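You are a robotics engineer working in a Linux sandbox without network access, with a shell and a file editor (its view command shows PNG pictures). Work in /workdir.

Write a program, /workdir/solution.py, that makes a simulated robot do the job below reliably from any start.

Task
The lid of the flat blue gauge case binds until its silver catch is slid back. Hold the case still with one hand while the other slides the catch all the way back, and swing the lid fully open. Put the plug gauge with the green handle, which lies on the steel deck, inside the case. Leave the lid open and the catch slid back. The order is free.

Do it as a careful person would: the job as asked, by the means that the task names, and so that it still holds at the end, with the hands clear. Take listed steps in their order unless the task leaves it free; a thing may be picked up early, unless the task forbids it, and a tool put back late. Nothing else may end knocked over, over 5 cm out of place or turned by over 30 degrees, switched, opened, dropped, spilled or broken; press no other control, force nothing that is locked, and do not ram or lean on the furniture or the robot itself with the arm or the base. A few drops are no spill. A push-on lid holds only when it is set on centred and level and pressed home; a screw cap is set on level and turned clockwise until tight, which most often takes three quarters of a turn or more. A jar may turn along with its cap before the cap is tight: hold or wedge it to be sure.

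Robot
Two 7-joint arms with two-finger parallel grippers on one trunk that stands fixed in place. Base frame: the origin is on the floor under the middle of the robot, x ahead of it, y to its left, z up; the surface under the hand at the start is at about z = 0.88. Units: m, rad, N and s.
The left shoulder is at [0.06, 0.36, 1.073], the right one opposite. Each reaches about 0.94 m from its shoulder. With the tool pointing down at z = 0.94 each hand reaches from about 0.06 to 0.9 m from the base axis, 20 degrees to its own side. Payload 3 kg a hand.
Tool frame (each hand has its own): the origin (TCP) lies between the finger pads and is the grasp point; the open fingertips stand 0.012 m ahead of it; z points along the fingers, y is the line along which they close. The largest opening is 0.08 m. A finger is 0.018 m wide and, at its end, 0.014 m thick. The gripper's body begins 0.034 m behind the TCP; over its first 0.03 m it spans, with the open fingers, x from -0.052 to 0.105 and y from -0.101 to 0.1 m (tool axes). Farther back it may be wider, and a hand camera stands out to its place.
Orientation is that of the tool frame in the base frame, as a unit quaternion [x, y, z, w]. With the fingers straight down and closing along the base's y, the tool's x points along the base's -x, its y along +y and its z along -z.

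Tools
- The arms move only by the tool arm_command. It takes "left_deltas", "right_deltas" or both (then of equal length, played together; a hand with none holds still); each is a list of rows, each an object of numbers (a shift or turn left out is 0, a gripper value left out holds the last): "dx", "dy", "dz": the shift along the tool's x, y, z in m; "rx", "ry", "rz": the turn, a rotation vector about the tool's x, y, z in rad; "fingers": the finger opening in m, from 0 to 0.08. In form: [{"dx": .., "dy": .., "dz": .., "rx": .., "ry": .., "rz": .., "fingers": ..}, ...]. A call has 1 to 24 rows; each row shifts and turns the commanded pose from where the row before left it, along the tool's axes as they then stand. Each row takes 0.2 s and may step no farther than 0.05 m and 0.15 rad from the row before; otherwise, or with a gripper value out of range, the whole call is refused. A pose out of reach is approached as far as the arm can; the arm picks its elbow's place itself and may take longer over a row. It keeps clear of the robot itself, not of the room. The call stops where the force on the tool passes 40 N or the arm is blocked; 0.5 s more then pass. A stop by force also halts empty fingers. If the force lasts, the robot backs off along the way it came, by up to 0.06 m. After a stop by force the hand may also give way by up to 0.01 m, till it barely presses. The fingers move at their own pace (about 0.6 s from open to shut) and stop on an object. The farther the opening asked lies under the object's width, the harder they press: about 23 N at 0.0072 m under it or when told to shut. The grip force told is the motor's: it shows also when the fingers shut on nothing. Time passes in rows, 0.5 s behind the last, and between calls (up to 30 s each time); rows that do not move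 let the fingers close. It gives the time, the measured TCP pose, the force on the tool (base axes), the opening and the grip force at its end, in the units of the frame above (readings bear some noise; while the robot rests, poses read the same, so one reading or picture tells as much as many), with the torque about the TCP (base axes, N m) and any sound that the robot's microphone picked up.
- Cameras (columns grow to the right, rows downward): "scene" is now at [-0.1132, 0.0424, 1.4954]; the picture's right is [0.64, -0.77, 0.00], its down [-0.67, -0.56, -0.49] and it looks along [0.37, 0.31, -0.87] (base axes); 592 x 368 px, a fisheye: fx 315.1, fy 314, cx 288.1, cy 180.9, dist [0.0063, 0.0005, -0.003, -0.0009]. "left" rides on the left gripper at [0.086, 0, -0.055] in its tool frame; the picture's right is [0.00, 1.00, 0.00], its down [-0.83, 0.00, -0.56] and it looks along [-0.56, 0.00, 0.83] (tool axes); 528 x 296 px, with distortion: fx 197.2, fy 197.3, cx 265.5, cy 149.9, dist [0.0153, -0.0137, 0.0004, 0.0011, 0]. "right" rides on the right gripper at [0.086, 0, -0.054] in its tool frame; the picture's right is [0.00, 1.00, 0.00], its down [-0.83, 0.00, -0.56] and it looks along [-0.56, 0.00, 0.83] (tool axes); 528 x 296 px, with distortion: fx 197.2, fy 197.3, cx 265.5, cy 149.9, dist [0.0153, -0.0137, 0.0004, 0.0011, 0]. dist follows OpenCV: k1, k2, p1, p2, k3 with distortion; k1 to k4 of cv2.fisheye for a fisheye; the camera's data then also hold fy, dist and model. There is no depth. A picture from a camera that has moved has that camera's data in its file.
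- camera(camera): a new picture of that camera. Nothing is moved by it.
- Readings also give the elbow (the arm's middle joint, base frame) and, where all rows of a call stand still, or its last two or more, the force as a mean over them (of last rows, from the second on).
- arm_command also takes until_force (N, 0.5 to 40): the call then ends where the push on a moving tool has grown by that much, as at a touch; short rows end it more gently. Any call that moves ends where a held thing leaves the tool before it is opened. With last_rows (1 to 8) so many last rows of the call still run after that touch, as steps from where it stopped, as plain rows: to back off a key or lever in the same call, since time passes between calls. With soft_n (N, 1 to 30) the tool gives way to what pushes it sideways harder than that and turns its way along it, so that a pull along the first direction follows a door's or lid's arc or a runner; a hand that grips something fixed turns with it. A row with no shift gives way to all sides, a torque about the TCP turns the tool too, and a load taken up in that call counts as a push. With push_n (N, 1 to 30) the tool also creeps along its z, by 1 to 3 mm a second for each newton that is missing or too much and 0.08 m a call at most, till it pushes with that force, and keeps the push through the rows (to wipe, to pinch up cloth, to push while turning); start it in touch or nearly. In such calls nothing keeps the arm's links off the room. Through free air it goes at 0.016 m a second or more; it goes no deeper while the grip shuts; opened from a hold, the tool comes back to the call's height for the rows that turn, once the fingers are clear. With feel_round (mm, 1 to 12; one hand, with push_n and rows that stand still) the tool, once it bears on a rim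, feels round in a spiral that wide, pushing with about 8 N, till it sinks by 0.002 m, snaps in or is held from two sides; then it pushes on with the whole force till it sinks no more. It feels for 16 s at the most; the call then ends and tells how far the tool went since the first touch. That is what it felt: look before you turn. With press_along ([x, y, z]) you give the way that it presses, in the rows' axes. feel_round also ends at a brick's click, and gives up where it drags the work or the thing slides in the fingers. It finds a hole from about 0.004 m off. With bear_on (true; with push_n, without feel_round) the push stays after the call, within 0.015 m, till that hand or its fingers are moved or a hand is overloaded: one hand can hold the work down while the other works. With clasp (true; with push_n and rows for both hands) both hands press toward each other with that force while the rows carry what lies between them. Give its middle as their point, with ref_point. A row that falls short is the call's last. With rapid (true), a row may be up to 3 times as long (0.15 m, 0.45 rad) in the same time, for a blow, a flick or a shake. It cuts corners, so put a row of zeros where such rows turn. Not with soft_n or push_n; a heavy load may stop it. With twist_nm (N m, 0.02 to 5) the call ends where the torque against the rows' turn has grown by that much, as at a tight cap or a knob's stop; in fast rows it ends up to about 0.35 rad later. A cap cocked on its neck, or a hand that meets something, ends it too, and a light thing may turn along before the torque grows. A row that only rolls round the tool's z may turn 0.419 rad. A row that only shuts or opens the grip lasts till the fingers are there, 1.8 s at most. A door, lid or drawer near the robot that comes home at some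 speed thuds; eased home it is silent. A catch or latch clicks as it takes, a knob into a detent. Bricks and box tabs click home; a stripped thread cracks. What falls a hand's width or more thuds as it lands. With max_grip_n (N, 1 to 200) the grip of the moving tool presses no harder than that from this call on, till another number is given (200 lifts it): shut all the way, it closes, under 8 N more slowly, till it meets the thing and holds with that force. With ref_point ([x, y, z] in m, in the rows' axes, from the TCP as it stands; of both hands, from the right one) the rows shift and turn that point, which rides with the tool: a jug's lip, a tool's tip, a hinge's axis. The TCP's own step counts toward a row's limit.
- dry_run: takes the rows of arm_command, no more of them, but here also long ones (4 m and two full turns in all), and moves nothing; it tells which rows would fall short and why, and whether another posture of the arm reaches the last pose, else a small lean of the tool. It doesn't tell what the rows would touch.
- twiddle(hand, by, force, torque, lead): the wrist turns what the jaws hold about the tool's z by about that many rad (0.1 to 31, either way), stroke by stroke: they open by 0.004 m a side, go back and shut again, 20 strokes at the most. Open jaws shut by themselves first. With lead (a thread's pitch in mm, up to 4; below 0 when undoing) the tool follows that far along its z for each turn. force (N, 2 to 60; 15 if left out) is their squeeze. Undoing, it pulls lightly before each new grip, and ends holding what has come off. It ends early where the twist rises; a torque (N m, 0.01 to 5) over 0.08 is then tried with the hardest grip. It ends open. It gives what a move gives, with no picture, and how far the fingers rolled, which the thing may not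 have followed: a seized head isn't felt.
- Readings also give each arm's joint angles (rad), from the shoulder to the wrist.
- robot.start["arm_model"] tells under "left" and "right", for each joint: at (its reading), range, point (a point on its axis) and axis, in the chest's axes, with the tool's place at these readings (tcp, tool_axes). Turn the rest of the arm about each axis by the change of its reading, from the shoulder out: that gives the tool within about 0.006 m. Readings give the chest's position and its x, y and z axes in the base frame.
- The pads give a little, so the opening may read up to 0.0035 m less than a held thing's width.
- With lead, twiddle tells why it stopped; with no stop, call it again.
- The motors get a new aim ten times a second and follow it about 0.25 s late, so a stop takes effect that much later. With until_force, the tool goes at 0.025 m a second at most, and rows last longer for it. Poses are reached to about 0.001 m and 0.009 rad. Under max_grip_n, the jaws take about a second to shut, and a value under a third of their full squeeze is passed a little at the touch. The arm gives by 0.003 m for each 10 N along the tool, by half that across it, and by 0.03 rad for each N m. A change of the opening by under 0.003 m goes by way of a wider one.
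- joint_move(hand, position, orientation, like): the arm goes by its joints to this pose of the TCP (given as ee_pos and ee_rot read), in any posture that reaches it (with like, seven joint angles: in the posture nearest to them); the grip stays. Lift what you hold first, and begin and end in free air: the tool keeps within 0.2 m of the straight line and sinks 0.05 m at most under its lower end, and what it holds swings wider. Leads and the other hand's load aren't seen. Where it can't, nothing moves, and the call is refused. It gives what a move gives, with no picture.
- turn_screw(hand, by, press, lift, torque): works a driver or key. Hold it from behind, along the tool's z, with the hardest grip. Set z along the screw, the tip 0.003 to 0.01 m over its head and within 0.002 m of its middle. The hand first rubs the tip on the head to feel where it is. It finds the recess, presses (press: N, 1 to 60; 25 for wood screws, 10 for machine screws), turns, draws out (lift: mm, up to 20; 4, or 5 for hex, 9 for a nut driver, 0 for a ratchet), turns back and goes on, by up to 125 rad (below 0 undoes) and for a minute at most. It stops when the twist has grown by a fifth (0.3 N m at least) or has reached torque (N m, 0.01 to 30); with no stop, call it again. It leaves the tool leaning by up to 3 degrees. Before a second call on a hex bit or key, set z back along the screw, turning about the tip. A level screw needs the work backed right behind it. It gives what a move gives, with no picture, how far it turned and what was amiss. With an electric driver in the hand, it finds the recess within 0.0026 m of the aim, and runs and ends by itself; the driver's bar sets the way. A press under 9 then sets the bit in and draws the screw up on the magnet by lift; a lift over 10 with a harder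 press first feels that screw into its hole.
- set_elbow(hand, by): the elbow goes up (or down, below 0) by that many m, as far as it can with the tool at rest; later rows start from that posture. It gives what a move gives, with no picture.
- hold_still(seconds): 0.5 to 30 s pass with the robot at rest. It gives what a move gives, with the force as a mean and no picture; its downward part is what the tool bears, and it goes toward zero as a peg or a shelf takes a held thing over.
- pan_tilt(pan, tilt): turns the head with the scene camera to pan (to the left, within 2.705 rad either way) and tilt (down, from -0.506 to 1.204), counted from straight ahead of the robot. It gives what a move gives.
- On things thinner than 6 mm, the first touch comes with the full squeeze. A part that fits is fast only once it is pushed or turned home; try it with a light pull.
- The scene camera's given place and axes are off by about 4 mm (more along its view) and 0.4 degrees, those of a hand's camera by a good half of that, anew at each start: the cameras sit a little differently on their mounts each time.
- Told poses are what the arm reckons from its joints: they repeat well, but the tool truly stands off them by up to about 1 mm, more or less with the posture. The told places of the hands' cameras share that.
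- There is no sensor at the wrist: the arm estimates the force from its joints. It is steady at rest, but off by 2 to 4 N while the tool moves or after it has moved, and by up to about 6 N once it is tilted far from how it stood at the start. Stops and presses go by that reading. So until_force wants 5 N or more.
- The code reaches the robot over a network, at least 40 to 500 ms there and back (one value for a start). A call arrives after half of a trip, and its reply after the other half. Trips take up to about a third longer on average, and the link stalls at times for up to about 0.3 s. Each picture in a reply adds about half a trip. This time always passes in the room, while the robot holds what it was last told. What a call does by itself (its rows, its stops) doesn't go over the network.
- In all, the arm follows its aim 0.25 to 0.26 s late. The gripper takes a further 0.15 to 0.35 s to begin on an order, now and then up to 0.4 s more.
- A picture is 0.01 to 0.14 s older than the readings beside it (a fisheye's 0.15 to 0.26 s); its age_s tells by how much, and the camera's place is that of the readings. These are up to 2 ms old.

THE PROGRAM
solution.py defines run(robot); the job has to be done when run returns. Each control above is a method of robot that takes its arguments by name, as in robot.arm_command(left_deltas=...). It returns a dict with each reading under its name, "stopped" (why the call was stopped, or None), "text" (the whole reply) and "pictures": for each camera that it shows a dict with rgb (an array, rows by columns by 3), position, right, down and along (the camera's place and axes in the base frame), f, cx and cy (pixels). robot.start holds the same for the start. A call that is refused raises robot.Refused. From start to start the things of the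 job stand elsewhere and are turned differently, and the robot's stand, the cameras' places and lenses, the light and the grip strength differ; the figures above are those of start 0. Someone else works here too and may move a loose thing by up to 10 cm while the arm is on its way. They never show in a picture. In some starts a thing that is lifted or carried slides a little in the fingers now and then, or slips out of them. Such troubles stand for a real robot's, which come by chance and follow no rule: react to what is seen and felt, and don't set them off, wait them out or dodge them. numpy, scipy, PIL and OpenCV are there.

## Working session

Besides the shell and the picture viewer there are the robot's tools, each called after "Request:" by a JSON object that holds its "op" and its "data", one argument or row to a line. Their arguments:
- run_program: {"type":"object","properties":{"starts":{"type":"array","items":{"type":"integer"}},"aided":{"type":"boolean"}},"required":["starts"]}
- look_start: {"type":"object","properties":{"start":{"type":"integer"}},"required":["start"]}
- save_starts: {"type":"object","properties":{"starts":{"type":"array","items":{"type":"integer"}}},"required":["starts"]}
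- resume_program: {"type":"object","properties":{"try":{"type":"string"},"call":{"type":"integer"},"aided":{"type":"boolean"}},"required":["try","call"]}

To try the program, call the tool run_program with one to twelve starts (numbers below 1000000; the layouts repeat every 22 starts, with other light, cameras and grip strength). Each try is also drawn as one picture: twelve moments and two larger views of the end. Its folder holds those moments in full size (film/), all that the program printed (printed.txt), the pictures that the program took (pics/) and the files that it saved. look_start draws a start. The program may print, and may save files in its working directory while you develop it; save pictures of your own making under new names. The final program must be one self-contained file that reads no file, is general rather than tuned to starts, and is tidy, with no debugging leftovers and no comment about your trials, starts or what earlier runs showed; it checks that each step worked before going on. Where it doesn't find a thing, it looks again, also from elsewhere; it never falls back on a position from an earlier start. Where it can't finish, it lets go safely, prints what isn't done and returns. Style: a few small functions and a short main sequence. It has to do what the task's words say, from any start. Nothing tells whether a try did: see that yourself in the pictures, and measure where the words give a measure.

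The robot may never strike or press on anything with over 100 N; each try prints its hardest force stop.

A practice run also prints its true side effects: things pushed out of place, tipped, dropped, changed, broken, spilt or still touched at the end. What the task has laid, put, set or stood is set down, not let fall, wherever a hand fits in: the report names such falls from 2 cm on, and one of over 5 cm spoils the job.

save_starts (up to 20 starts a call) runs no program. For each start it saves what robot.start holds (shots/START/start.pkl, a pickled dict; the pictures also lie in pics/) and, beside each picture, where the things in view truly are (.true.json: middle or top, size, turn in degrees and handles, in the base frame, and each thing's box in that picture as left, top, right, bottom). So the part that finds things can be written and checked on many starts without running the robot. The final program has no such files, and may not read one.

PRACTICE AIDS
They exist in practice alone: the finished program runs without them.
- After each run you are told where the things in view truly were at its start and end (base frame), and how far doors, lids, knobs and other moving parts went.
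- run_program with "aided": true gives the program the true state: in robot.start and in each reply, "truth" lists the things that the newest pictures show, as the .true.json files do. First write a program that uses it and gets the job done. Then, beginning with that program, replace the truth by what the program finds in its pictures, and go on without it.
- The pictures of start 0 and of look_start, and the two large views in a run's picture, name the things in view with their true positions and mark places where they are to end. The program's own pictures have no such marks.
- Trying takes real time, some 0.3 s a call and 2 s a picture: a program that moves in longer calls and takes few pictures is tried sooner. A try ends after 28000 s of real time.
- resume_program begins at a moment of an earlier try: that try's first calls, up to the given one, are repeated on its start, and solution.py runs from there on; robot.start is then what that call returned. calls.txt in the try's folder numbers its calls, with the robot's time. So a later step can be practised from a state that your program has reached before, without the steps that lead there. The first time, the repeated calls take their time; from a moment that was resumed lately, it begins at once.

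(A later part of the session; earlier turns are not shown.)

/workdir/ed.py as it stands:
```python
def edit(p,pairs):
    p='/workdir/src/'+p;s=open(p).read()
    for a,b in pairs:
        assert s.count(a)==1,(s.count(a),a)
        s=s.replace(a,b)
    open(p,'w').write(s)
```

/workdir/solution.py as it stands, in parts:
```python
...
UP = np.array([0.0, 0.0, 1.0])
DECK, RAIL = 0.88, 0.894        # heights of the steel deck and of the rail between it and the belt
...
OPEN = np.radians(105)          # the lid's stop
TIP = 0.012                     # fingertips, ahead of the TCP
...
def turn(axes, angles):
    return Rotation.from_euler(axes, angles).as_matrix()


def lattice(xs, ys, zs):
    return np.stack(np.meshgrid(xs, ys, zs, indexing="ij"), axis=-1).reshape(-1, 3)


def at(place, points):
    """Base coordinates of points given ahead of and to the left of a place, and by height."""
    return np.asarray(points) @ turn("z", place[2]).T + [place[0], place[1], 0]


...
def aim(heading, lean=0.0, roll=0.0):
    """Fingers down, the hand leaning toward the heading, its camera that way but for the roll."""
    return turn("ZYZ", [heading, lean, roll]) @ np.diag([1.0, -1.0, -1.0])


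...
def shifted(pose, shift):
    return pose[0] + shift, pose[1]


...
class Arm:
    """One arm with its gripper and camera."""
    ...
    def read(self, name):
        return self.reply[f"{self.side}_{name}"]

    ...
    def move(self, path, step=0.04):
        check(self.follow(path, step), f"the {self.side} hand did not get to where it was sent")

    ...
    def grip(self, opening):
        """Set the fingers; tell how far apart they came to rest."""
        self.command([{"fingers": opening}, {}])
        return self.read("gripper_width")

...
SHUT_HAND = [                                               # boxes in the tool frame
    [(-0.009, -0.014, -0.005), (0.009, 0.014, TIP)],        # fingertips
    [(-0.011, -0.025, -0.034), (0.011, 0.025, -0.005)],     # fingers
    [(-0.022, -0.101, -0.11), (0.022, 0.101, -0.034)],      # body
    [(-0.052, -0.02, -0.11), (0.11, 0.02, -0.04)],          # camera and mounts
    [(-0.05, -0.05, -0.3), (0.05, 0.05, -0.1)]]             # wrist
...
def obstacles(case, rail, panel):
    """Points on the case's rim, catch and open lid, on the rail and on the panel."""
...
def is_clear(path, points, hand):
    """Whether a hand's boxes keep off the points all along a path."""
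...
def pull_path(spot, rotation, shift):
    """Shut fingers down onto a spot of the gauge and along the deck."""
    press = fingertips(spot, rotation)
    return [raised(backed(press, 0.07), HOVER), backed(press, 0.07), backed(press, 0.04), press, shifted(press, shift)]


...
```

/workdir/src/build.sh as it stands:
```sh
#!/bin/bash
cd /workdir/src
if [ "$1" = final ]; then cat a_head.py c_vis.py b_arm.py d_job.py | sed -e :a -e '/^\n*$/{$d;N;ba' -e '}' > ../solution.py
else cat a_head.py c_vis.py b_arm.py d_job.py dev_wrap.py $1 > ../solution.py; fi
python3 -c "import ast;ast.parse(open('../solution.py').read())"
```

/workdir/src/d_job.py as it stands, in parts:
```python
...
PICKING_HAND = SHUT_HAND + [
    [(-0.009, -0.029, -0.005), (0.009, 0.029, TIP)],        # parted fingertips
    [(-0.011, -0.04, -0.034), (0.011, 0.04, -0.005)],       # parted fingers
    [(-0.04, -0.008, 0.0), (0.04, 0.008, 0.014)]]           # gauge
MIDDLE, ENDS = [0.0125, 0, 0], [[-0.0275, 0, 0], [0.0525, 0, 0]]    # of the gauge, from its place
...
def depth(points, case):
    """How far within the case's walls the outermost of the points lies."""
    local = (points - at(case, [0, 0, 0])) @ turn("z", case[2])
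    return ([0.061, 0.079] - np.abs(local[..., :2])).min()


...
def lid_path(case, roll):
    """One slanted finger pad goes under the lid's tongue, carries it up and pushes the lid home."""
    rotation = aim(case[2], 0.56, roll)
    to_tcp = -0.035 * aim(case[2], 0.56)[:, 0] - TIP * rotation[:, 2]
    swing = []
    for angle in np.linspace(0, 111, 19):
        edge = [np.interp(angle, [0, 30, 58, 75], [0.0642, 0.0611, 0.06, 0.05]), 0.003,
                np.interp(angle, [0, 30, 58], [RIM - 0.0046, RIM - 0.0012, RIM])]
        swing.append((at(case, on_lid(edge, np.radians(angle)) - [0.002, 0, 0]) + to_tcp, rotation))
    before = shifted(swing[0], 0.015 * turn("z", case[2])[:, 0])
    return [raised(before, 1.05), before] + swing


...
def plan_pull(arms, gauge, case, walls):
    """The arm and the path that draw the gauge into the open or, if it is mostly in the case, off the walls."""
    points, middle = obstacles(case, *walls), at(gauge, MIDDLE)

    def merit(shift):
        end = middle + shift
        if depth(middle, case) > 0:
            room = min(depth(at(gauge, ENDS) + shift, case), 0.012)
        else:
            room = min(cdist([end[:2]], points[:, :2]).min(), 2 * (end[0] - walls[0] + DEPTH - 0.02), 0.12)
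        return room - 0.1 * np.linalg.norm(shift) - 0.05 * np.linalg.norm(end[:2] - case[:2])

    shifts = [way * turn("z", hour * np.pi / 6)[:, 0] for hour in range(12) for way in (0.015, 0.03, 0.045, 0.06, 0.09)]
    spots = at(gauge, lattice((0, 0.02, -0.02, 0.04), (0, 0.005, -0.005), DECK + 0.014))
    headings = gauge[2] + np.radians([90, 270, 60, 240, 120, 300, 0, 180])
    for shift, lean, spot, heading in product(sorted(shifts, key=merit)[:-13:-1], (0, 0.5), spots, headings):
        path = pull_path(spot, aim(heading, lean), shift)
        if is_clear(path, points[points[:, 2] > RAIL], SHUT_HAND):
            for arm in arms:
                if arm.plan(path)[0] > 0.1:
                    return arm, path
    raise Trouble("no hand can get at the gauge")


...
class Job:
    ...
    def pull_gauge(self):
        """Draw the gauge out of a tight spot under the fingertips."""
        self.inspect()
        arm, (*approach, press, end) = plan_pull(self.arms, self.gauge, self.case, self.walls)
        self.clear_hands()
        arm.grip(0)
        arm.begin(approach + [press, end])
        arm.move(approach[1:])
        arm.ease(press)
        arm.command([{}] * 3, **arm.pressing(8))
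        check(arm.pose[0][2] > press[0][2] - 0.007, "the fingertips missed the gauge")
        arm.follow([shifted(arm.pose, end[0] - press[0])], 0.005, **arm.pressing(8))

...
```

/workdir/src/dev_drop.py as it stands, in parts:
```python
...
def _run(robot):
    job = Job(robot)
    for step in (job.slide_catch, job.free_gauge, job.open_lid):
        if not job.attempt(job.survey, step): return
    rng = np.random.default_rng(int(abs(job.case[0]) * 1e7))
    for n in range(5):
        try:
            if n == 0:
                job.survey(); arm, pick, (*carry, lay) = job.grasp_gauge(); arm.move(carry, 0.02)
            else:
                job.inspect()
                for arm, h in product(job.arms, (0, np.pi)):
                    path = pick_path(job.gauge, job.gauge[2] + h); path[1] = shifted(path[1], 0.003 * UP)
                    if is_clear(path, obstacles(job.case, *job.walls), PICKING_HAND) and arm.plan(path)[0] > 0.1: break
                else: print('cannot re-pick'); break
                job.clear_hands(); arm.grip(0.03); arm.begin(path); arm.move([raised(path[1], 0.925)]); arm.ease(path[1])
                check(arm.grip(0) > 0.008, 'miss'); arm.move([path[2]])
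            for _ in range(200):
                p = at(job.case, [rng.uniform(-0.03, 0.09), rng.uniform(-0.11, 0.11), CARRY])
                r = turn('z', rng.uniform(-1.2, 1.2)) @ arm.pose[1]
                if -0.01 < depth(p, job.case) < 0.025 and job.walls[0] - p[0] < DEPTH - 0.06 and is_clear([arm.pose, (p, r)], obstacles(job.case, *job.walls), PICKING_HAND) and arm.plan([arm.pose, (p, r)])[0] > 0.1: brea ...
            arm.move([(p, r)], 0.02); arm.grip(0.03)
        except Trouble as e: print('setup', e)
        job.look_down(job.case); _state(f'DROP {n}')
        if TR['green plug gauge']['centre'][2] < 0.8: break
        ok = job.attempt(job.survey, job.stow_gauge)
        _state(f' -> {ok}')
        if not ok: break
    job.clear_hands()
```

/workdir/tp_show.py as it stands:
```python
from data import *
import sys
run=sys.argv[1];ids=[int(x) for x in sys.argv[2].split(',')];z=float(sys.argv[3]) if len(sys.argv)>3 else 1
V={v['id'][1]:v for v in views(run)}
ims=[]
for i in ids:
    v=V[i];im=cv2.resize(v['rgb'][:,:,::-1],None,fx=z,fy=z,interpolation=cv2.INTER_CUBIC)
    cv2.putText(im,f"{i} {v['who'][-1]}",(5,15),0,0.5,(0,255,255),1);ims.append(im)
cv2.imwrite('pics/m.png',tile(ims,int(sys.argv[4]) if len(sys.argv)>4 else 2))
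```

Request:
{"op": "run_program", "data": {
  "starts": [13,14,17,19],
  "aided": true
}}

```text
start 13: the program ran to its end; ended at 350 s after 185 calls; force stops 0; side effects: green plug gauge was let fall 3 cm into its place; picture: runs/021_start13/film.png
truly, at the start (base frame, m): blue gauge case middle [0.461, -0.099, 0.894], turned -2.0 degrees; gauge case catch middle [0.531, -0.101, 0.905], slid to 0.0 (shut 0.0, open 0.022); gauge case lid middle [0.462, -0.098, 0.913], turned to -0.0 degrees (shut 0.0, open 105.0); green plug gauge middle [0.528, 0.17, 0.887], turned 168.0 degrees
truly, at the end (base frame, m): blue gauge case middle [0.451, -0.102, 0.894], turned -3.0 degrees; gauge case catch middle [0.52, -0.127, 0.905], slid to 0.0219 (shut 0.0, open 0.022); gauge case lid middle [0.365, -0.097, 0.971], turned to 105.0 degrees (shut 0.0, open 105.0); green plug gauge middle [0.481, -0.171, 0.904], turned -88.0 degrees; belt emergency stop middle [0.505, 0.64, 0.961], slid to 0.0 (shut 0.0, open 0.008); belt speed dial middle [0.595, 0.64, 0.946], turned to 0.0 degrees (shut -90.0, open 90.0); right lane switch middle [0.595, 0.735, 0.943], turned to 0.0 degrees (shut -45.0, open 45.0)
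truly, parts that move: gauge case catch slides from 0 (shut) to 22 (open) mm: 0 at the start, 0 to 22 on the way, 21.9 at the end; gauge case lid turns from 0 (shut) to 105 (open) degrees: -0 at the start, -0 to 105 on the way, 105 at the end; belt emergency stop slides from 0 (shut) to 8 (open) mm: 0 at the start, 0 to 0 on the way, 0 at the end; belt speed dial turns from -90 (shut) to 90 (open) degrees: 0 at the start, 0 to 0 on the way, 0 at the end; right lane switch turns from -45 (shut) to 45 (open) degrees: 0 at the start, 0 to 0 on the way, 0 at the end
DROP 0 case [0.451, -0.102] -3 gre [0.034, -0.067] 0.904 5 red [0.028, 0.0] 0.89 90
stow_gauge: no hand can get at the gauge
stow_gauge: no hand can get at the gauge
stow_gauge: no hand can get at the gauge
stow_gauge: no hand can get at the gauge
stow_gauge: no hand can get at the gauge
stow_gauge: no hand can get at the gauge
stow_gauge: no hand can get at the gauge
stow_gauge: no hand can get at the gauge
 -> False case [0.451, -0.102] -3 gre [0.034, -0.067] 0.904 5 red [0.028, 0.0] 0.89 90

start 14: the program ran to its end; ended at 147 s after 74 calls; force stops 0; side effects: none; picture: runs/021_start14/film.png
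truly, at the start (base frame, m): blue gauge case middle [0.446, -0.189, 0.894], turned 84.0 degrees; gauge case catch middle [0.453, -0.12, 0.905], slid to 0.0 (shut 0.0, open 0.022); gauge case lid middle [0.445, -0.188, 0.913], turned to -0.0 degrees (shut 0.0, open 105.0); green plug gauge middle [0.472, 0.279, 0.887], turned -165.0 degrees; empty graphite tray middle [0.718, -0.22, 0.883], turned -180.0 degrees
truly, at the end (base frame, m): blue gauge case middle [0.447, -0.202, 0.894], turned 84.0 degrees; gauge case catch middle [0.476, -0.134, 0.905], slid to 0.022 (shut 0.0, open 0.022); gauge case lid middle [0.437, -0.288, 0.971], turned to 105.0 degrees (shut 0.0, open 105.0); green plug gauge middle [0.393, -0.185, 0.89], turned -111.0 degrees; belt emergency stop middle [0.405, 0.64, 0.961], slid to 0.0 (shut 0.0, open 0.008); belt speed dial middle [0.495, 0.64, 0.946], turned to 0.0 degrees (shut -90.0, open 90.0); right lane switch middle [0.495, 0.735, 0.943], turned to 0.0 degrees (shut -45.0, open 45.0); left lane switch middle [0.495, 0.815, 0.943], turned to 0.0 degrees (shut -45.0, open 45.0)
truly, parts that move: gauge case catch slides from 0 (shut) to 22 (open) mm: 0 at the start, 0 to 22 on the way, 22 at the end; gauge case lid turns from 0 (shut) to 105 (open) degrees: -0 at the start, -0 to 105 on the way, 105 at the end; belt emergency stop slides from 0 (shut) to 8 (open) mm: 0 at the start, 0 to 0 on the way, 0 at the end; belt speed dial turns from -90 (shut) to 90 (open) degrees: 0 at the start, 0 to 0 on the way, 0 at the end; right lane switch turns from -45 (shut) to 45 (open) degrees: 0 at the start, 0 to 0 on the way, 0 at the end; left lane switch turns from -45 (shut) to 45 (open) degrees: 0 at the start, 0 to 0 on the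 way, 0 at the end
DROP 0 case [0.447, -0.202] 84 gre [0.011, 0.055] 0.89 -105 red [0.028, -0.0] 0.89 90
 -> True case [0.447, -0.202] 84 gre [0.011, 0.055] 0.89 -105 red [0.028, -0.0] 0.89 90
cannot re-pick

start 17: the program ran to its end; ended at 174 s after 89 calls; force stops 0; side effects: none; picture: runs/021_start17/film.png
truly, at the start (base frame, m): blue gauge case middle [0.455, -0.123, 0.894], turned -158.0 degrees; gauge case catch middle [0.39, -0.149, 0.905], slid to 0.0 (shut 0.0, open 0.022); gauge case lid middle [0.454, -0.125, 0.913], turned to -0.0 degrees (shut 0.0, open 105.0); green plug gauge middle [0.49, 0.192, 0.887], turned 44.0 degrees; empty graphite tray middle [0.768, -0.22, 0.883], turned -180.0 degrees
truly, at the end (base frame, m): blue gauge case middle [0.465, -0.119, 0.894], turned -159.0 degrees; gauge case catch middle [0.392, -0.124, 0.905], slid to 0.0217 (shut 0.0, open 0.022); gauge case lid middle [0.546, -0.089, 0.971], turned to 105.0 degrees (shut 0.0, open 105.0); green plug gauge middle [0.489, -0.154, 0.89], turned 142.0 degrees; belt emergency stop middle [0.455, 0.64, 0.961], slid to 0.0 (shut 0.0, open 0.008); belt speed dial middle [0.545, 0.64, 0.946], turned to 0.0 degrees (shut -90.0, open 90.0); right lane switch middle [0.545, 0.735, 0.943], turned to 0.0 degrees (shut -45.0, open 45.0); left lane switch middle [0.545, 0.815, 0.943], turned to 0.0 degrees (shut -45.0, open 45.0)
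truly, parts that move: gauge case catch slides from 0 (shut) to 22 (open) mm: 0 at the start, 0 to 21.8 on the way, 21.7 at the end; gauge case lid turns from 0 (shut) to 105 (open) degrees: -0 at the start, -0 to 105 on the way, 105 at the end; belt emergency stop slides from 0 (shut) to 8 (open) mm: 0 at the start, 0 to 0 on the way, 0 at the end; belt speed dial turns from -90 (shut) to 90 (open) degrees: 0 at the start, 0 to 0 on the way, 0 at the end; right lane switch turns from -45 (shut) to 45 (open) degrees: 0 at the start, 0 to 0 on the way, 0 at the end; left lane switch turns from -45 (shut) to 45 (open) degrees: 0 at the start, 0 to 0 on the way, 0 at the end
57 101.9 arm_c l _run/move [0.5285, 0.1554, 0.9401] F [-0.2, -0.8, 0.0] w 0.0 30.8 STOP stopped in row 8 (left hand): the held thing left the tool; the commanded pose is now the 
setup the left hand did not get to where it was sent
DROP 0 case [0.465, -0.119] -159 gre [-0.134, -0.284] 0.886 -77 red [0.028, 0.0] 0.89 90
 -> True case [0.465, -0.119] -159 gre [-0.01, 0.041] 0.89 31 red [0.028, 0.0] 0.89 90
cannot re-pick

start 19: the program ran to its end; ended at 156 s after 74 calls; force stops 0; side effects: green plug gauge was let fall 4 cm into its place; picture: runs/021_start19/film.png
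truly, at the start (base frame, m): blue gauge case middle [0.415, -0.223, 0.894], turned -4.0 degrees; gauge case catch middle [0.485, -0.229, 0.905], slid to 0.0 (shut 0.0, open 0.022); gauge case lid middle [0.416, -0.223, 0.913], turned to -0.0 degrees (shut 0.0, open 105.0); green plug gauge middle [0.417, 0.256, 0.887], turned 9.0 degrees; empty graphite tray middle [0.768, -0.22, 0.883], turned -180.0 degrees
truly, at the end (base frame, m): blue gauge case middle [0.404, -0.223, 0.894], turned -5.0 degrees; gauge case catch middle [0.472, -0.251, 0.905], slid to 0.022 (shut 0.0, open 0.022); gauge case lid middle [0.318, -0.215, 0.971], turned to 105.0 degrees (shut 0.0, open 105.0); green plug gauge middle [0.423, -0.155, 0.89], turned -96.0 degrees; belt emergency stop middle [0.455, 0.64, 0.961], slid to 0.0 (shut 0.0, open 0.008); belt speed dial middle [0.545, 0.64, 0.946], turned to 0.0 degrees (shut -90.0, open 90.0); right lane switch middle [0.545, 0.735, 0.943], turned to 0.0 degrees (shut -45.0, open 45.0); left lane switch middle [0.545, 0.815, 0.943], turned to 0.0 degrees (shut -45.0, open 45.0)
truly, parts that move: gauge case catch slides from 0 (shut) to 22 (open) mm: 0 at the start, 0 to 22 on the way, 22 at the end; gauge case lid turns from 0 (shut) to 105 (open) degrees: -0 at the start, -0 to 105 on the way, 105 at the end; belt emergency stop slides from 0 (shut) to 8 (open) mm: 0 at the start, 0 to 0 on the way, 0 at the end; belt speed dial turns from -90 (shut) to 90 (open) degrees: 0 at the start, 0 to 0 on the way, 0 at the end; right lane switch turns from -45 (shut) to 45 (open) degrees: 0 at the start, 0 to 0 on the way, 0 at the end; left lane switch turns from -45 (shut) to 45 (open) degrees: 0 at the start, 0 to 0 on the way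, 0 at the end
DROP 0 case [0.404, -0.223] -5 gre [0.013, 0.069] 0.89 -1 red [0.028, -0.001] 0.89 90
 -> True case [0.404, -0.223] -5 gre [0.013, 0.069] 0.89 -1 red [0.028, -0.001] 0.89 90
cannot re-pick
```

```bash
cd /workdir && grep -n "find_gauge\|fit_case\|find_case" runs/021_start13/log.txt | tail -5; python3 tp_show.py 021_start13 14,15,16,17 1.6; python3 - <<'E'
import re,time
exec(open('/workdir/solution.py').read().split('# ---- development wrapper')[0])
import pickle
class R: start=pickle.load(open('/workdir/shots/13/start.pkl','rb'))
arms=[Arm(R,'left'),Arm(R,'right')]
case=np.r_[0.451,-0.102,np.radians(-3),OPEN]
g=np.r_[at(case,[0.034-0.0125,-0.068,0])[:2],case[2]+np.radians(5)]
pts=obstacles(case,0.686,0.575)
for spot in lattice((0,0.02,-0.02),(0,0.005,0.009),DECK+0.014):
    print(spot,[ (lean,h) for lean in (0,0.5) for h in range(0,360,30) if is_clear(pull_path(at(g,spot),aim(g[2]+np.radians(h),lean),turn('z',case[2])@[-0.026,0.015,0]),pts,SHUT_HAND)])
E
```

```text
303:#   find_gauge [0.4847, -0.1724, -13.9] 0.1s
307:#   find_gauge [0.4836, -0.1685, -8.3] 0.1s
308:#   fit_case ([0.4521, -0.0996, -2.7, 105.0], 0.87) 0.1s
312:#   find_gauge [0.4831, -0.1686, -8.9] 0.1s
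313:#   fit_case ([0.452, -0.0996, -2.5, 105.0], 0.86) 0.1s
[0.    0.    0.894] []
[0.    0.005 0.894] []
[0.    0.009 0.894] []
[0.02  0.    0.894] []
[0.02  0.005 0.894] []
[0.02  0.009 0.894] []
[-0.02   0.     0.894] []
[-0.02   0.005  0.894] []
[-0.02   0.009  0.894] []
```

View /workdir/pics/m.png

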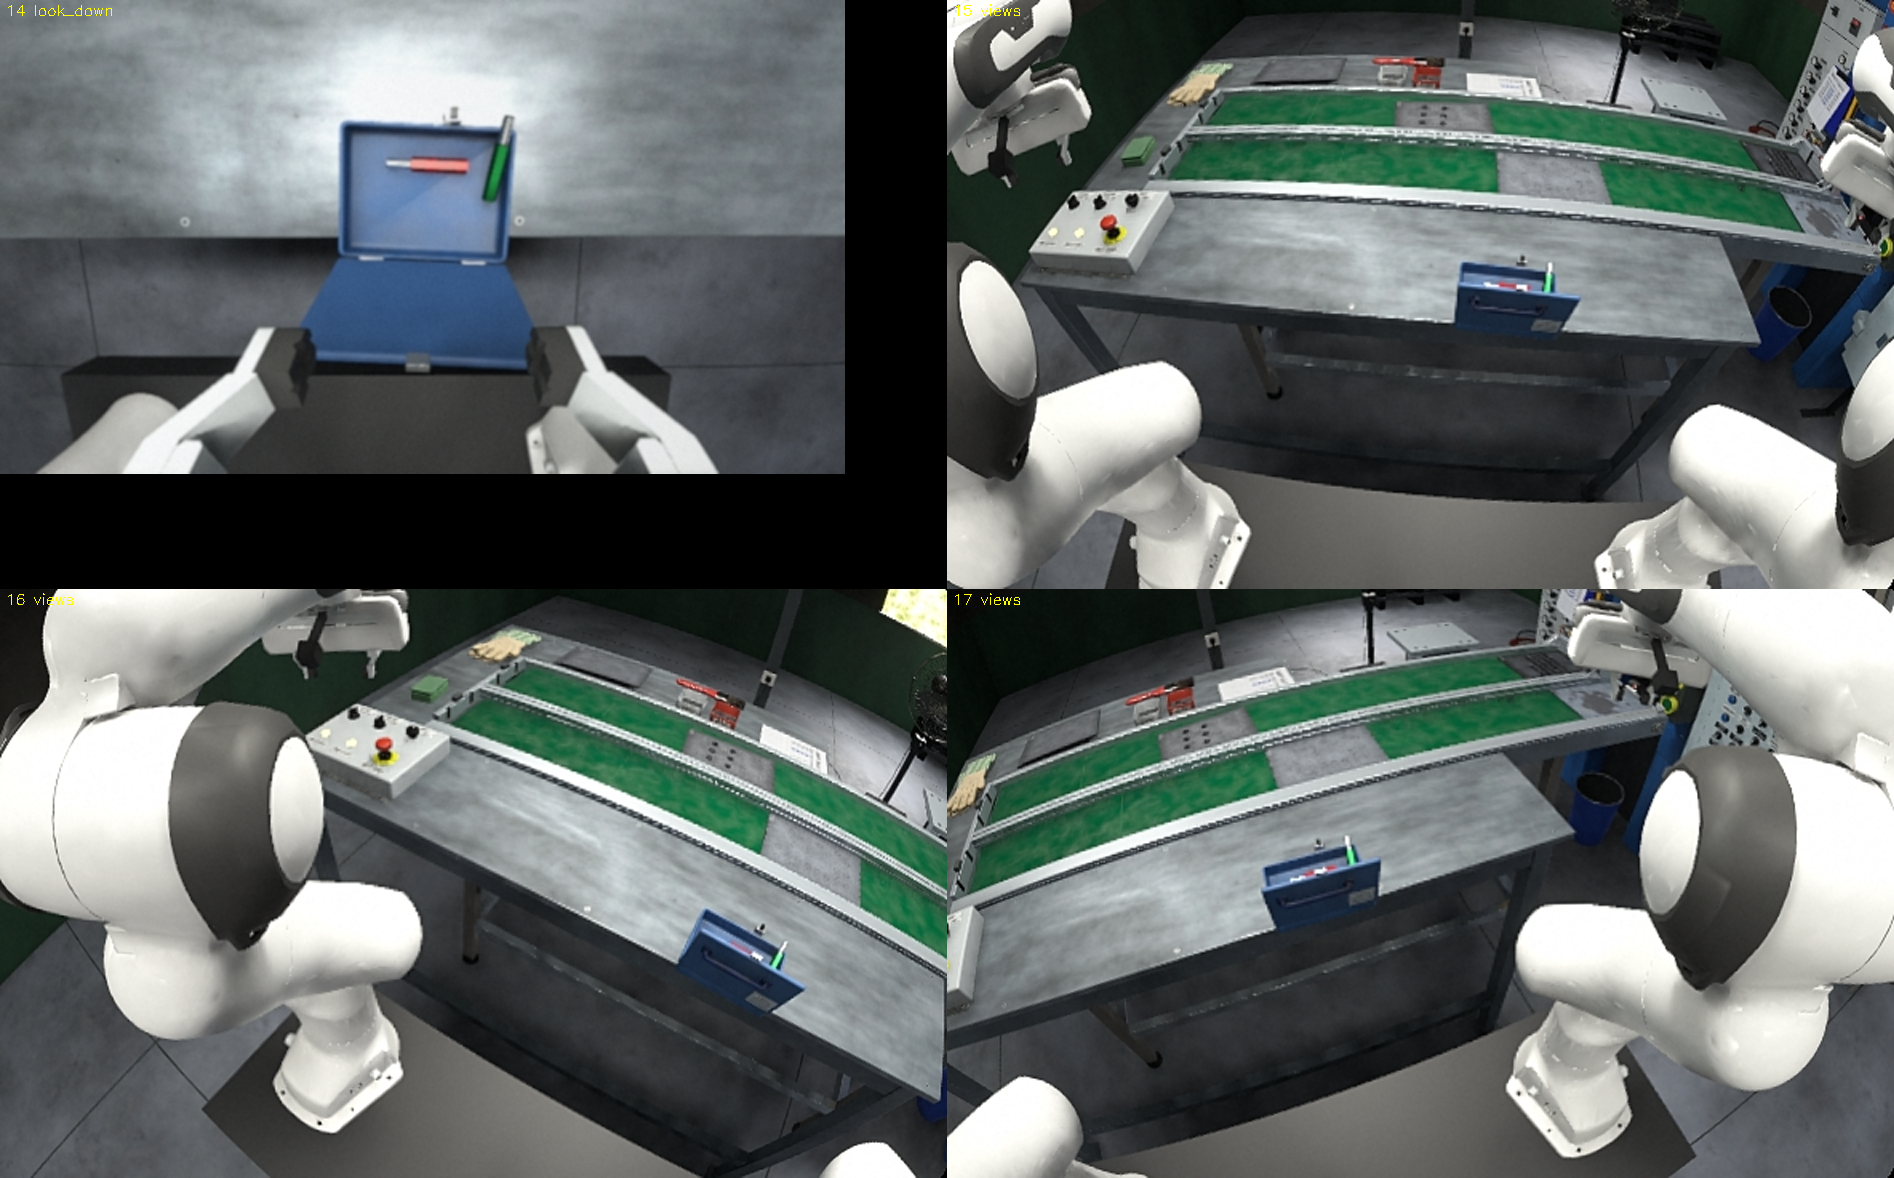

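```bash
cd /workdir && python3 - <<'E'
from ed import edit
edit('d_job.py',[
("(0, 0.005, -0.005), DECK + 0.014))","(0, 0.005, -0.005, 0.009, -0.009), DECK + 0.016))"),
("press[0][2] - 0.007,","press[0][2] - 0.009,"),
("np.linspace(0, 111, 19)","np.linspace(0, 107, 19)"),
])
edit('dev_drop.py',[
("if -0.01 < depth(p, job.case) < 0.025 and","if -0.012 < depth(p, job.case) < 0.025 and depth(p + np.outer([-0.04, 0.04], r[:, 0]), job.case) < -0.008 and depth(p + 0.04 * r[:, 0] * np.sign((job.case[:2] - p[:2]) @ r[:2, 0]), job.case) > 0.005 and"),
("range(200)","range(3000)"),
("arm.move([(p, r)], 0.02); arm.grip(0.03)","arm.move([(p, r)], 0.02); arm.move([(p - rng.uniform(0, 0.012) * UP, r)]); arm.grip(0.03)"),
("if is_clear(path, obstacles(job.case, *job.walls), PICKING_HAND) and","if is_clear([shifted(x, 0.003 * UP) for x in path], obstacles(job.case, *job.walls), 0.85 * np.array(PICKING_HAND)) and"),
])
E
src/build.sh dev_drop.py; python3 - <<'E'
import re,time
exec(open('/workdir/solution.py').read().split('# ---- development wrapper')[0])
import pickle
class R: start=pickle.load(open('/workdir/shots/13/start.pkl','rb'))
arms=[Arm(R,'left'),Arm(R,'right')]
case=np.r_[0.451,-0.102,np.radians(-3),OPEN]
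rng=np.random.default_rng(0);n=0;bad=0;T=[]
while n<60:
    m=np.r_[rng.uniform(-0.06,0.06),rng.uniform(-0.08,0.08),0];h=rng.uniform(0,6.28)
    g=np.r_[at(case,m-0.0125*np.r_[np.cos(h),np.sin(h),0])[:2],case[2]+h]
    E=at(g,ENDS);d=[depth(e,case) for e in E]
    if not(min(d)<0.003 and max(d)>0.002) or min(((E-at(case,[0,0,0]))@turn('z',case[2]))[:,0])<-0.066: continue
    n+=1;t=time.time()
    try:
        a,p=plan_pull(arms,g,case,np.array([0.686,0.575]));s=p[-1][0]-p[-2][0]
        if n<25: print(m[:2].round(3),round(np.degrees(h)),'->',(s@turn('z',case[2]))[:2].round(3),'spot',((p[-2][0]+TIP*p[-2][1][:,2]-at(g,[0,0,0]))@turn('z',g[2]))[:2].round(3),'lean',round(p[-2][1][2,2],2),round(depth(E+s,case),3),round(time.time()-t,1))
    except Trouble: bad+=1;print('FAIL',m[:2].round(3),round(np.degrees(h)),round(time.time()-t,1))
print(bad,n)
E
```

```text
[0.052 0.051] 1 -> [-0.05  -0.033] spot [0. 0.] lean -1.0 0.019 0.0
[ 0.043 -0.075] 263 -> [-0.033  0.05 ] spot [0. 0.] lean -1.0 0.015 0.0
[-0.024 -0.012] 10 -> [0.015 0.001] spot [0.02 0.  ] lean -1.0 0.013 0.1
[0.058 0.03 ] 234 -> [-0.038 -0.025] spot [ 0.02  -0.009] lean -1.0 0.018 0.1
[-0.002  0.062] 336 -> [ 0.001 -0.015] spot [ 0.02 -0.  ] lean -1.0 0.015 0.1
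[ 0.047 -0.044] 224 -> [-0.027  0.014] spot [0.02 0.  ] lean -1.0 0.012 0.1
FAIL [-0.05   0.053] 283 3.6
[ 0.036 -0.043] 19 -> [-0.027  0.014] spot [0. 0.] lean -1.0 0.014 0.0
[-0.036  0.071] 131 -> [ 0.025 -0.038] spot [-0.02  0.  ] lean -1.0 0.016 0.1
[-0.01   0.038] 256 -> [ 0.001 -0.015] spot [0. 0.] lean -1.0 0.018 0.0
[ 0.052 -0.062] 262 -> [-0.025  0.038] spot [ 0.    -0.009] lean -1.0 0.015 0.1
[0.051 0.075] 5 -> [-0.027  0.014] spot [0.04  0.009] lean -0.88 -0.013 3.5
[0.036 0.068] 96 -> [-0.02 -0.04] spot [0. 0.] lean -1.0 0.012 0.0
[0.031 0.002] 334 -> [-0.03  -0.002] spot [-0.     0.009] lean -1.0 0.024 0.0
[ 0.007 -0.039] 87 -> [-0.001  0.015] spot [0. 0.] lean -1.0 0.015 0.0
[ 0.047 -0.044] 45 -> [-0.027  0.014] spot [0. 0.] lean -1.0 0.013 0.0
[-0.025  0.014] 199 -> [0.015 0.001] spot [0. 0.] lean -1.0 0.013 0.0
[-0.01   0.051] 225 -> [ 0.001 -0.015] spot [0. 0.] lean -1.0 0.015 0.0
[ 0.055 -0.021] 199 -> [-0.045 -0.002] spot [ 0.02  -0.005] lean -1.0 0.013 0.1
[0.011 0.056] 52 -> [ 0.002 -0.03 ] spot [0. 0.] lean -1.0 0.022 0.0
[-0.011  0.066] 15 -> [ 0.001 -0.015] spot [ 0.02  -0.009] lean -1.0 0.012 0.1
[ 0.053 -0.06 ] 311 -> [-0.033  0.05 ] spot [0. 0.] lean -1.0 0.014 0.0
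[-0.001  0.076] 279 -> [ 0.003 -0.06 ] spot [0.04 0.  ] lean -1.0 0.023 0.2
[0.046 0.002] 124 -> [-0.03  -0.002] spot [0.    0.009] lean -1.0 0.023 0.1
FAIL [-0.049  0.013] 71 3.9
FAIL [-0.037  0.071] 58 3.8
3 60
```

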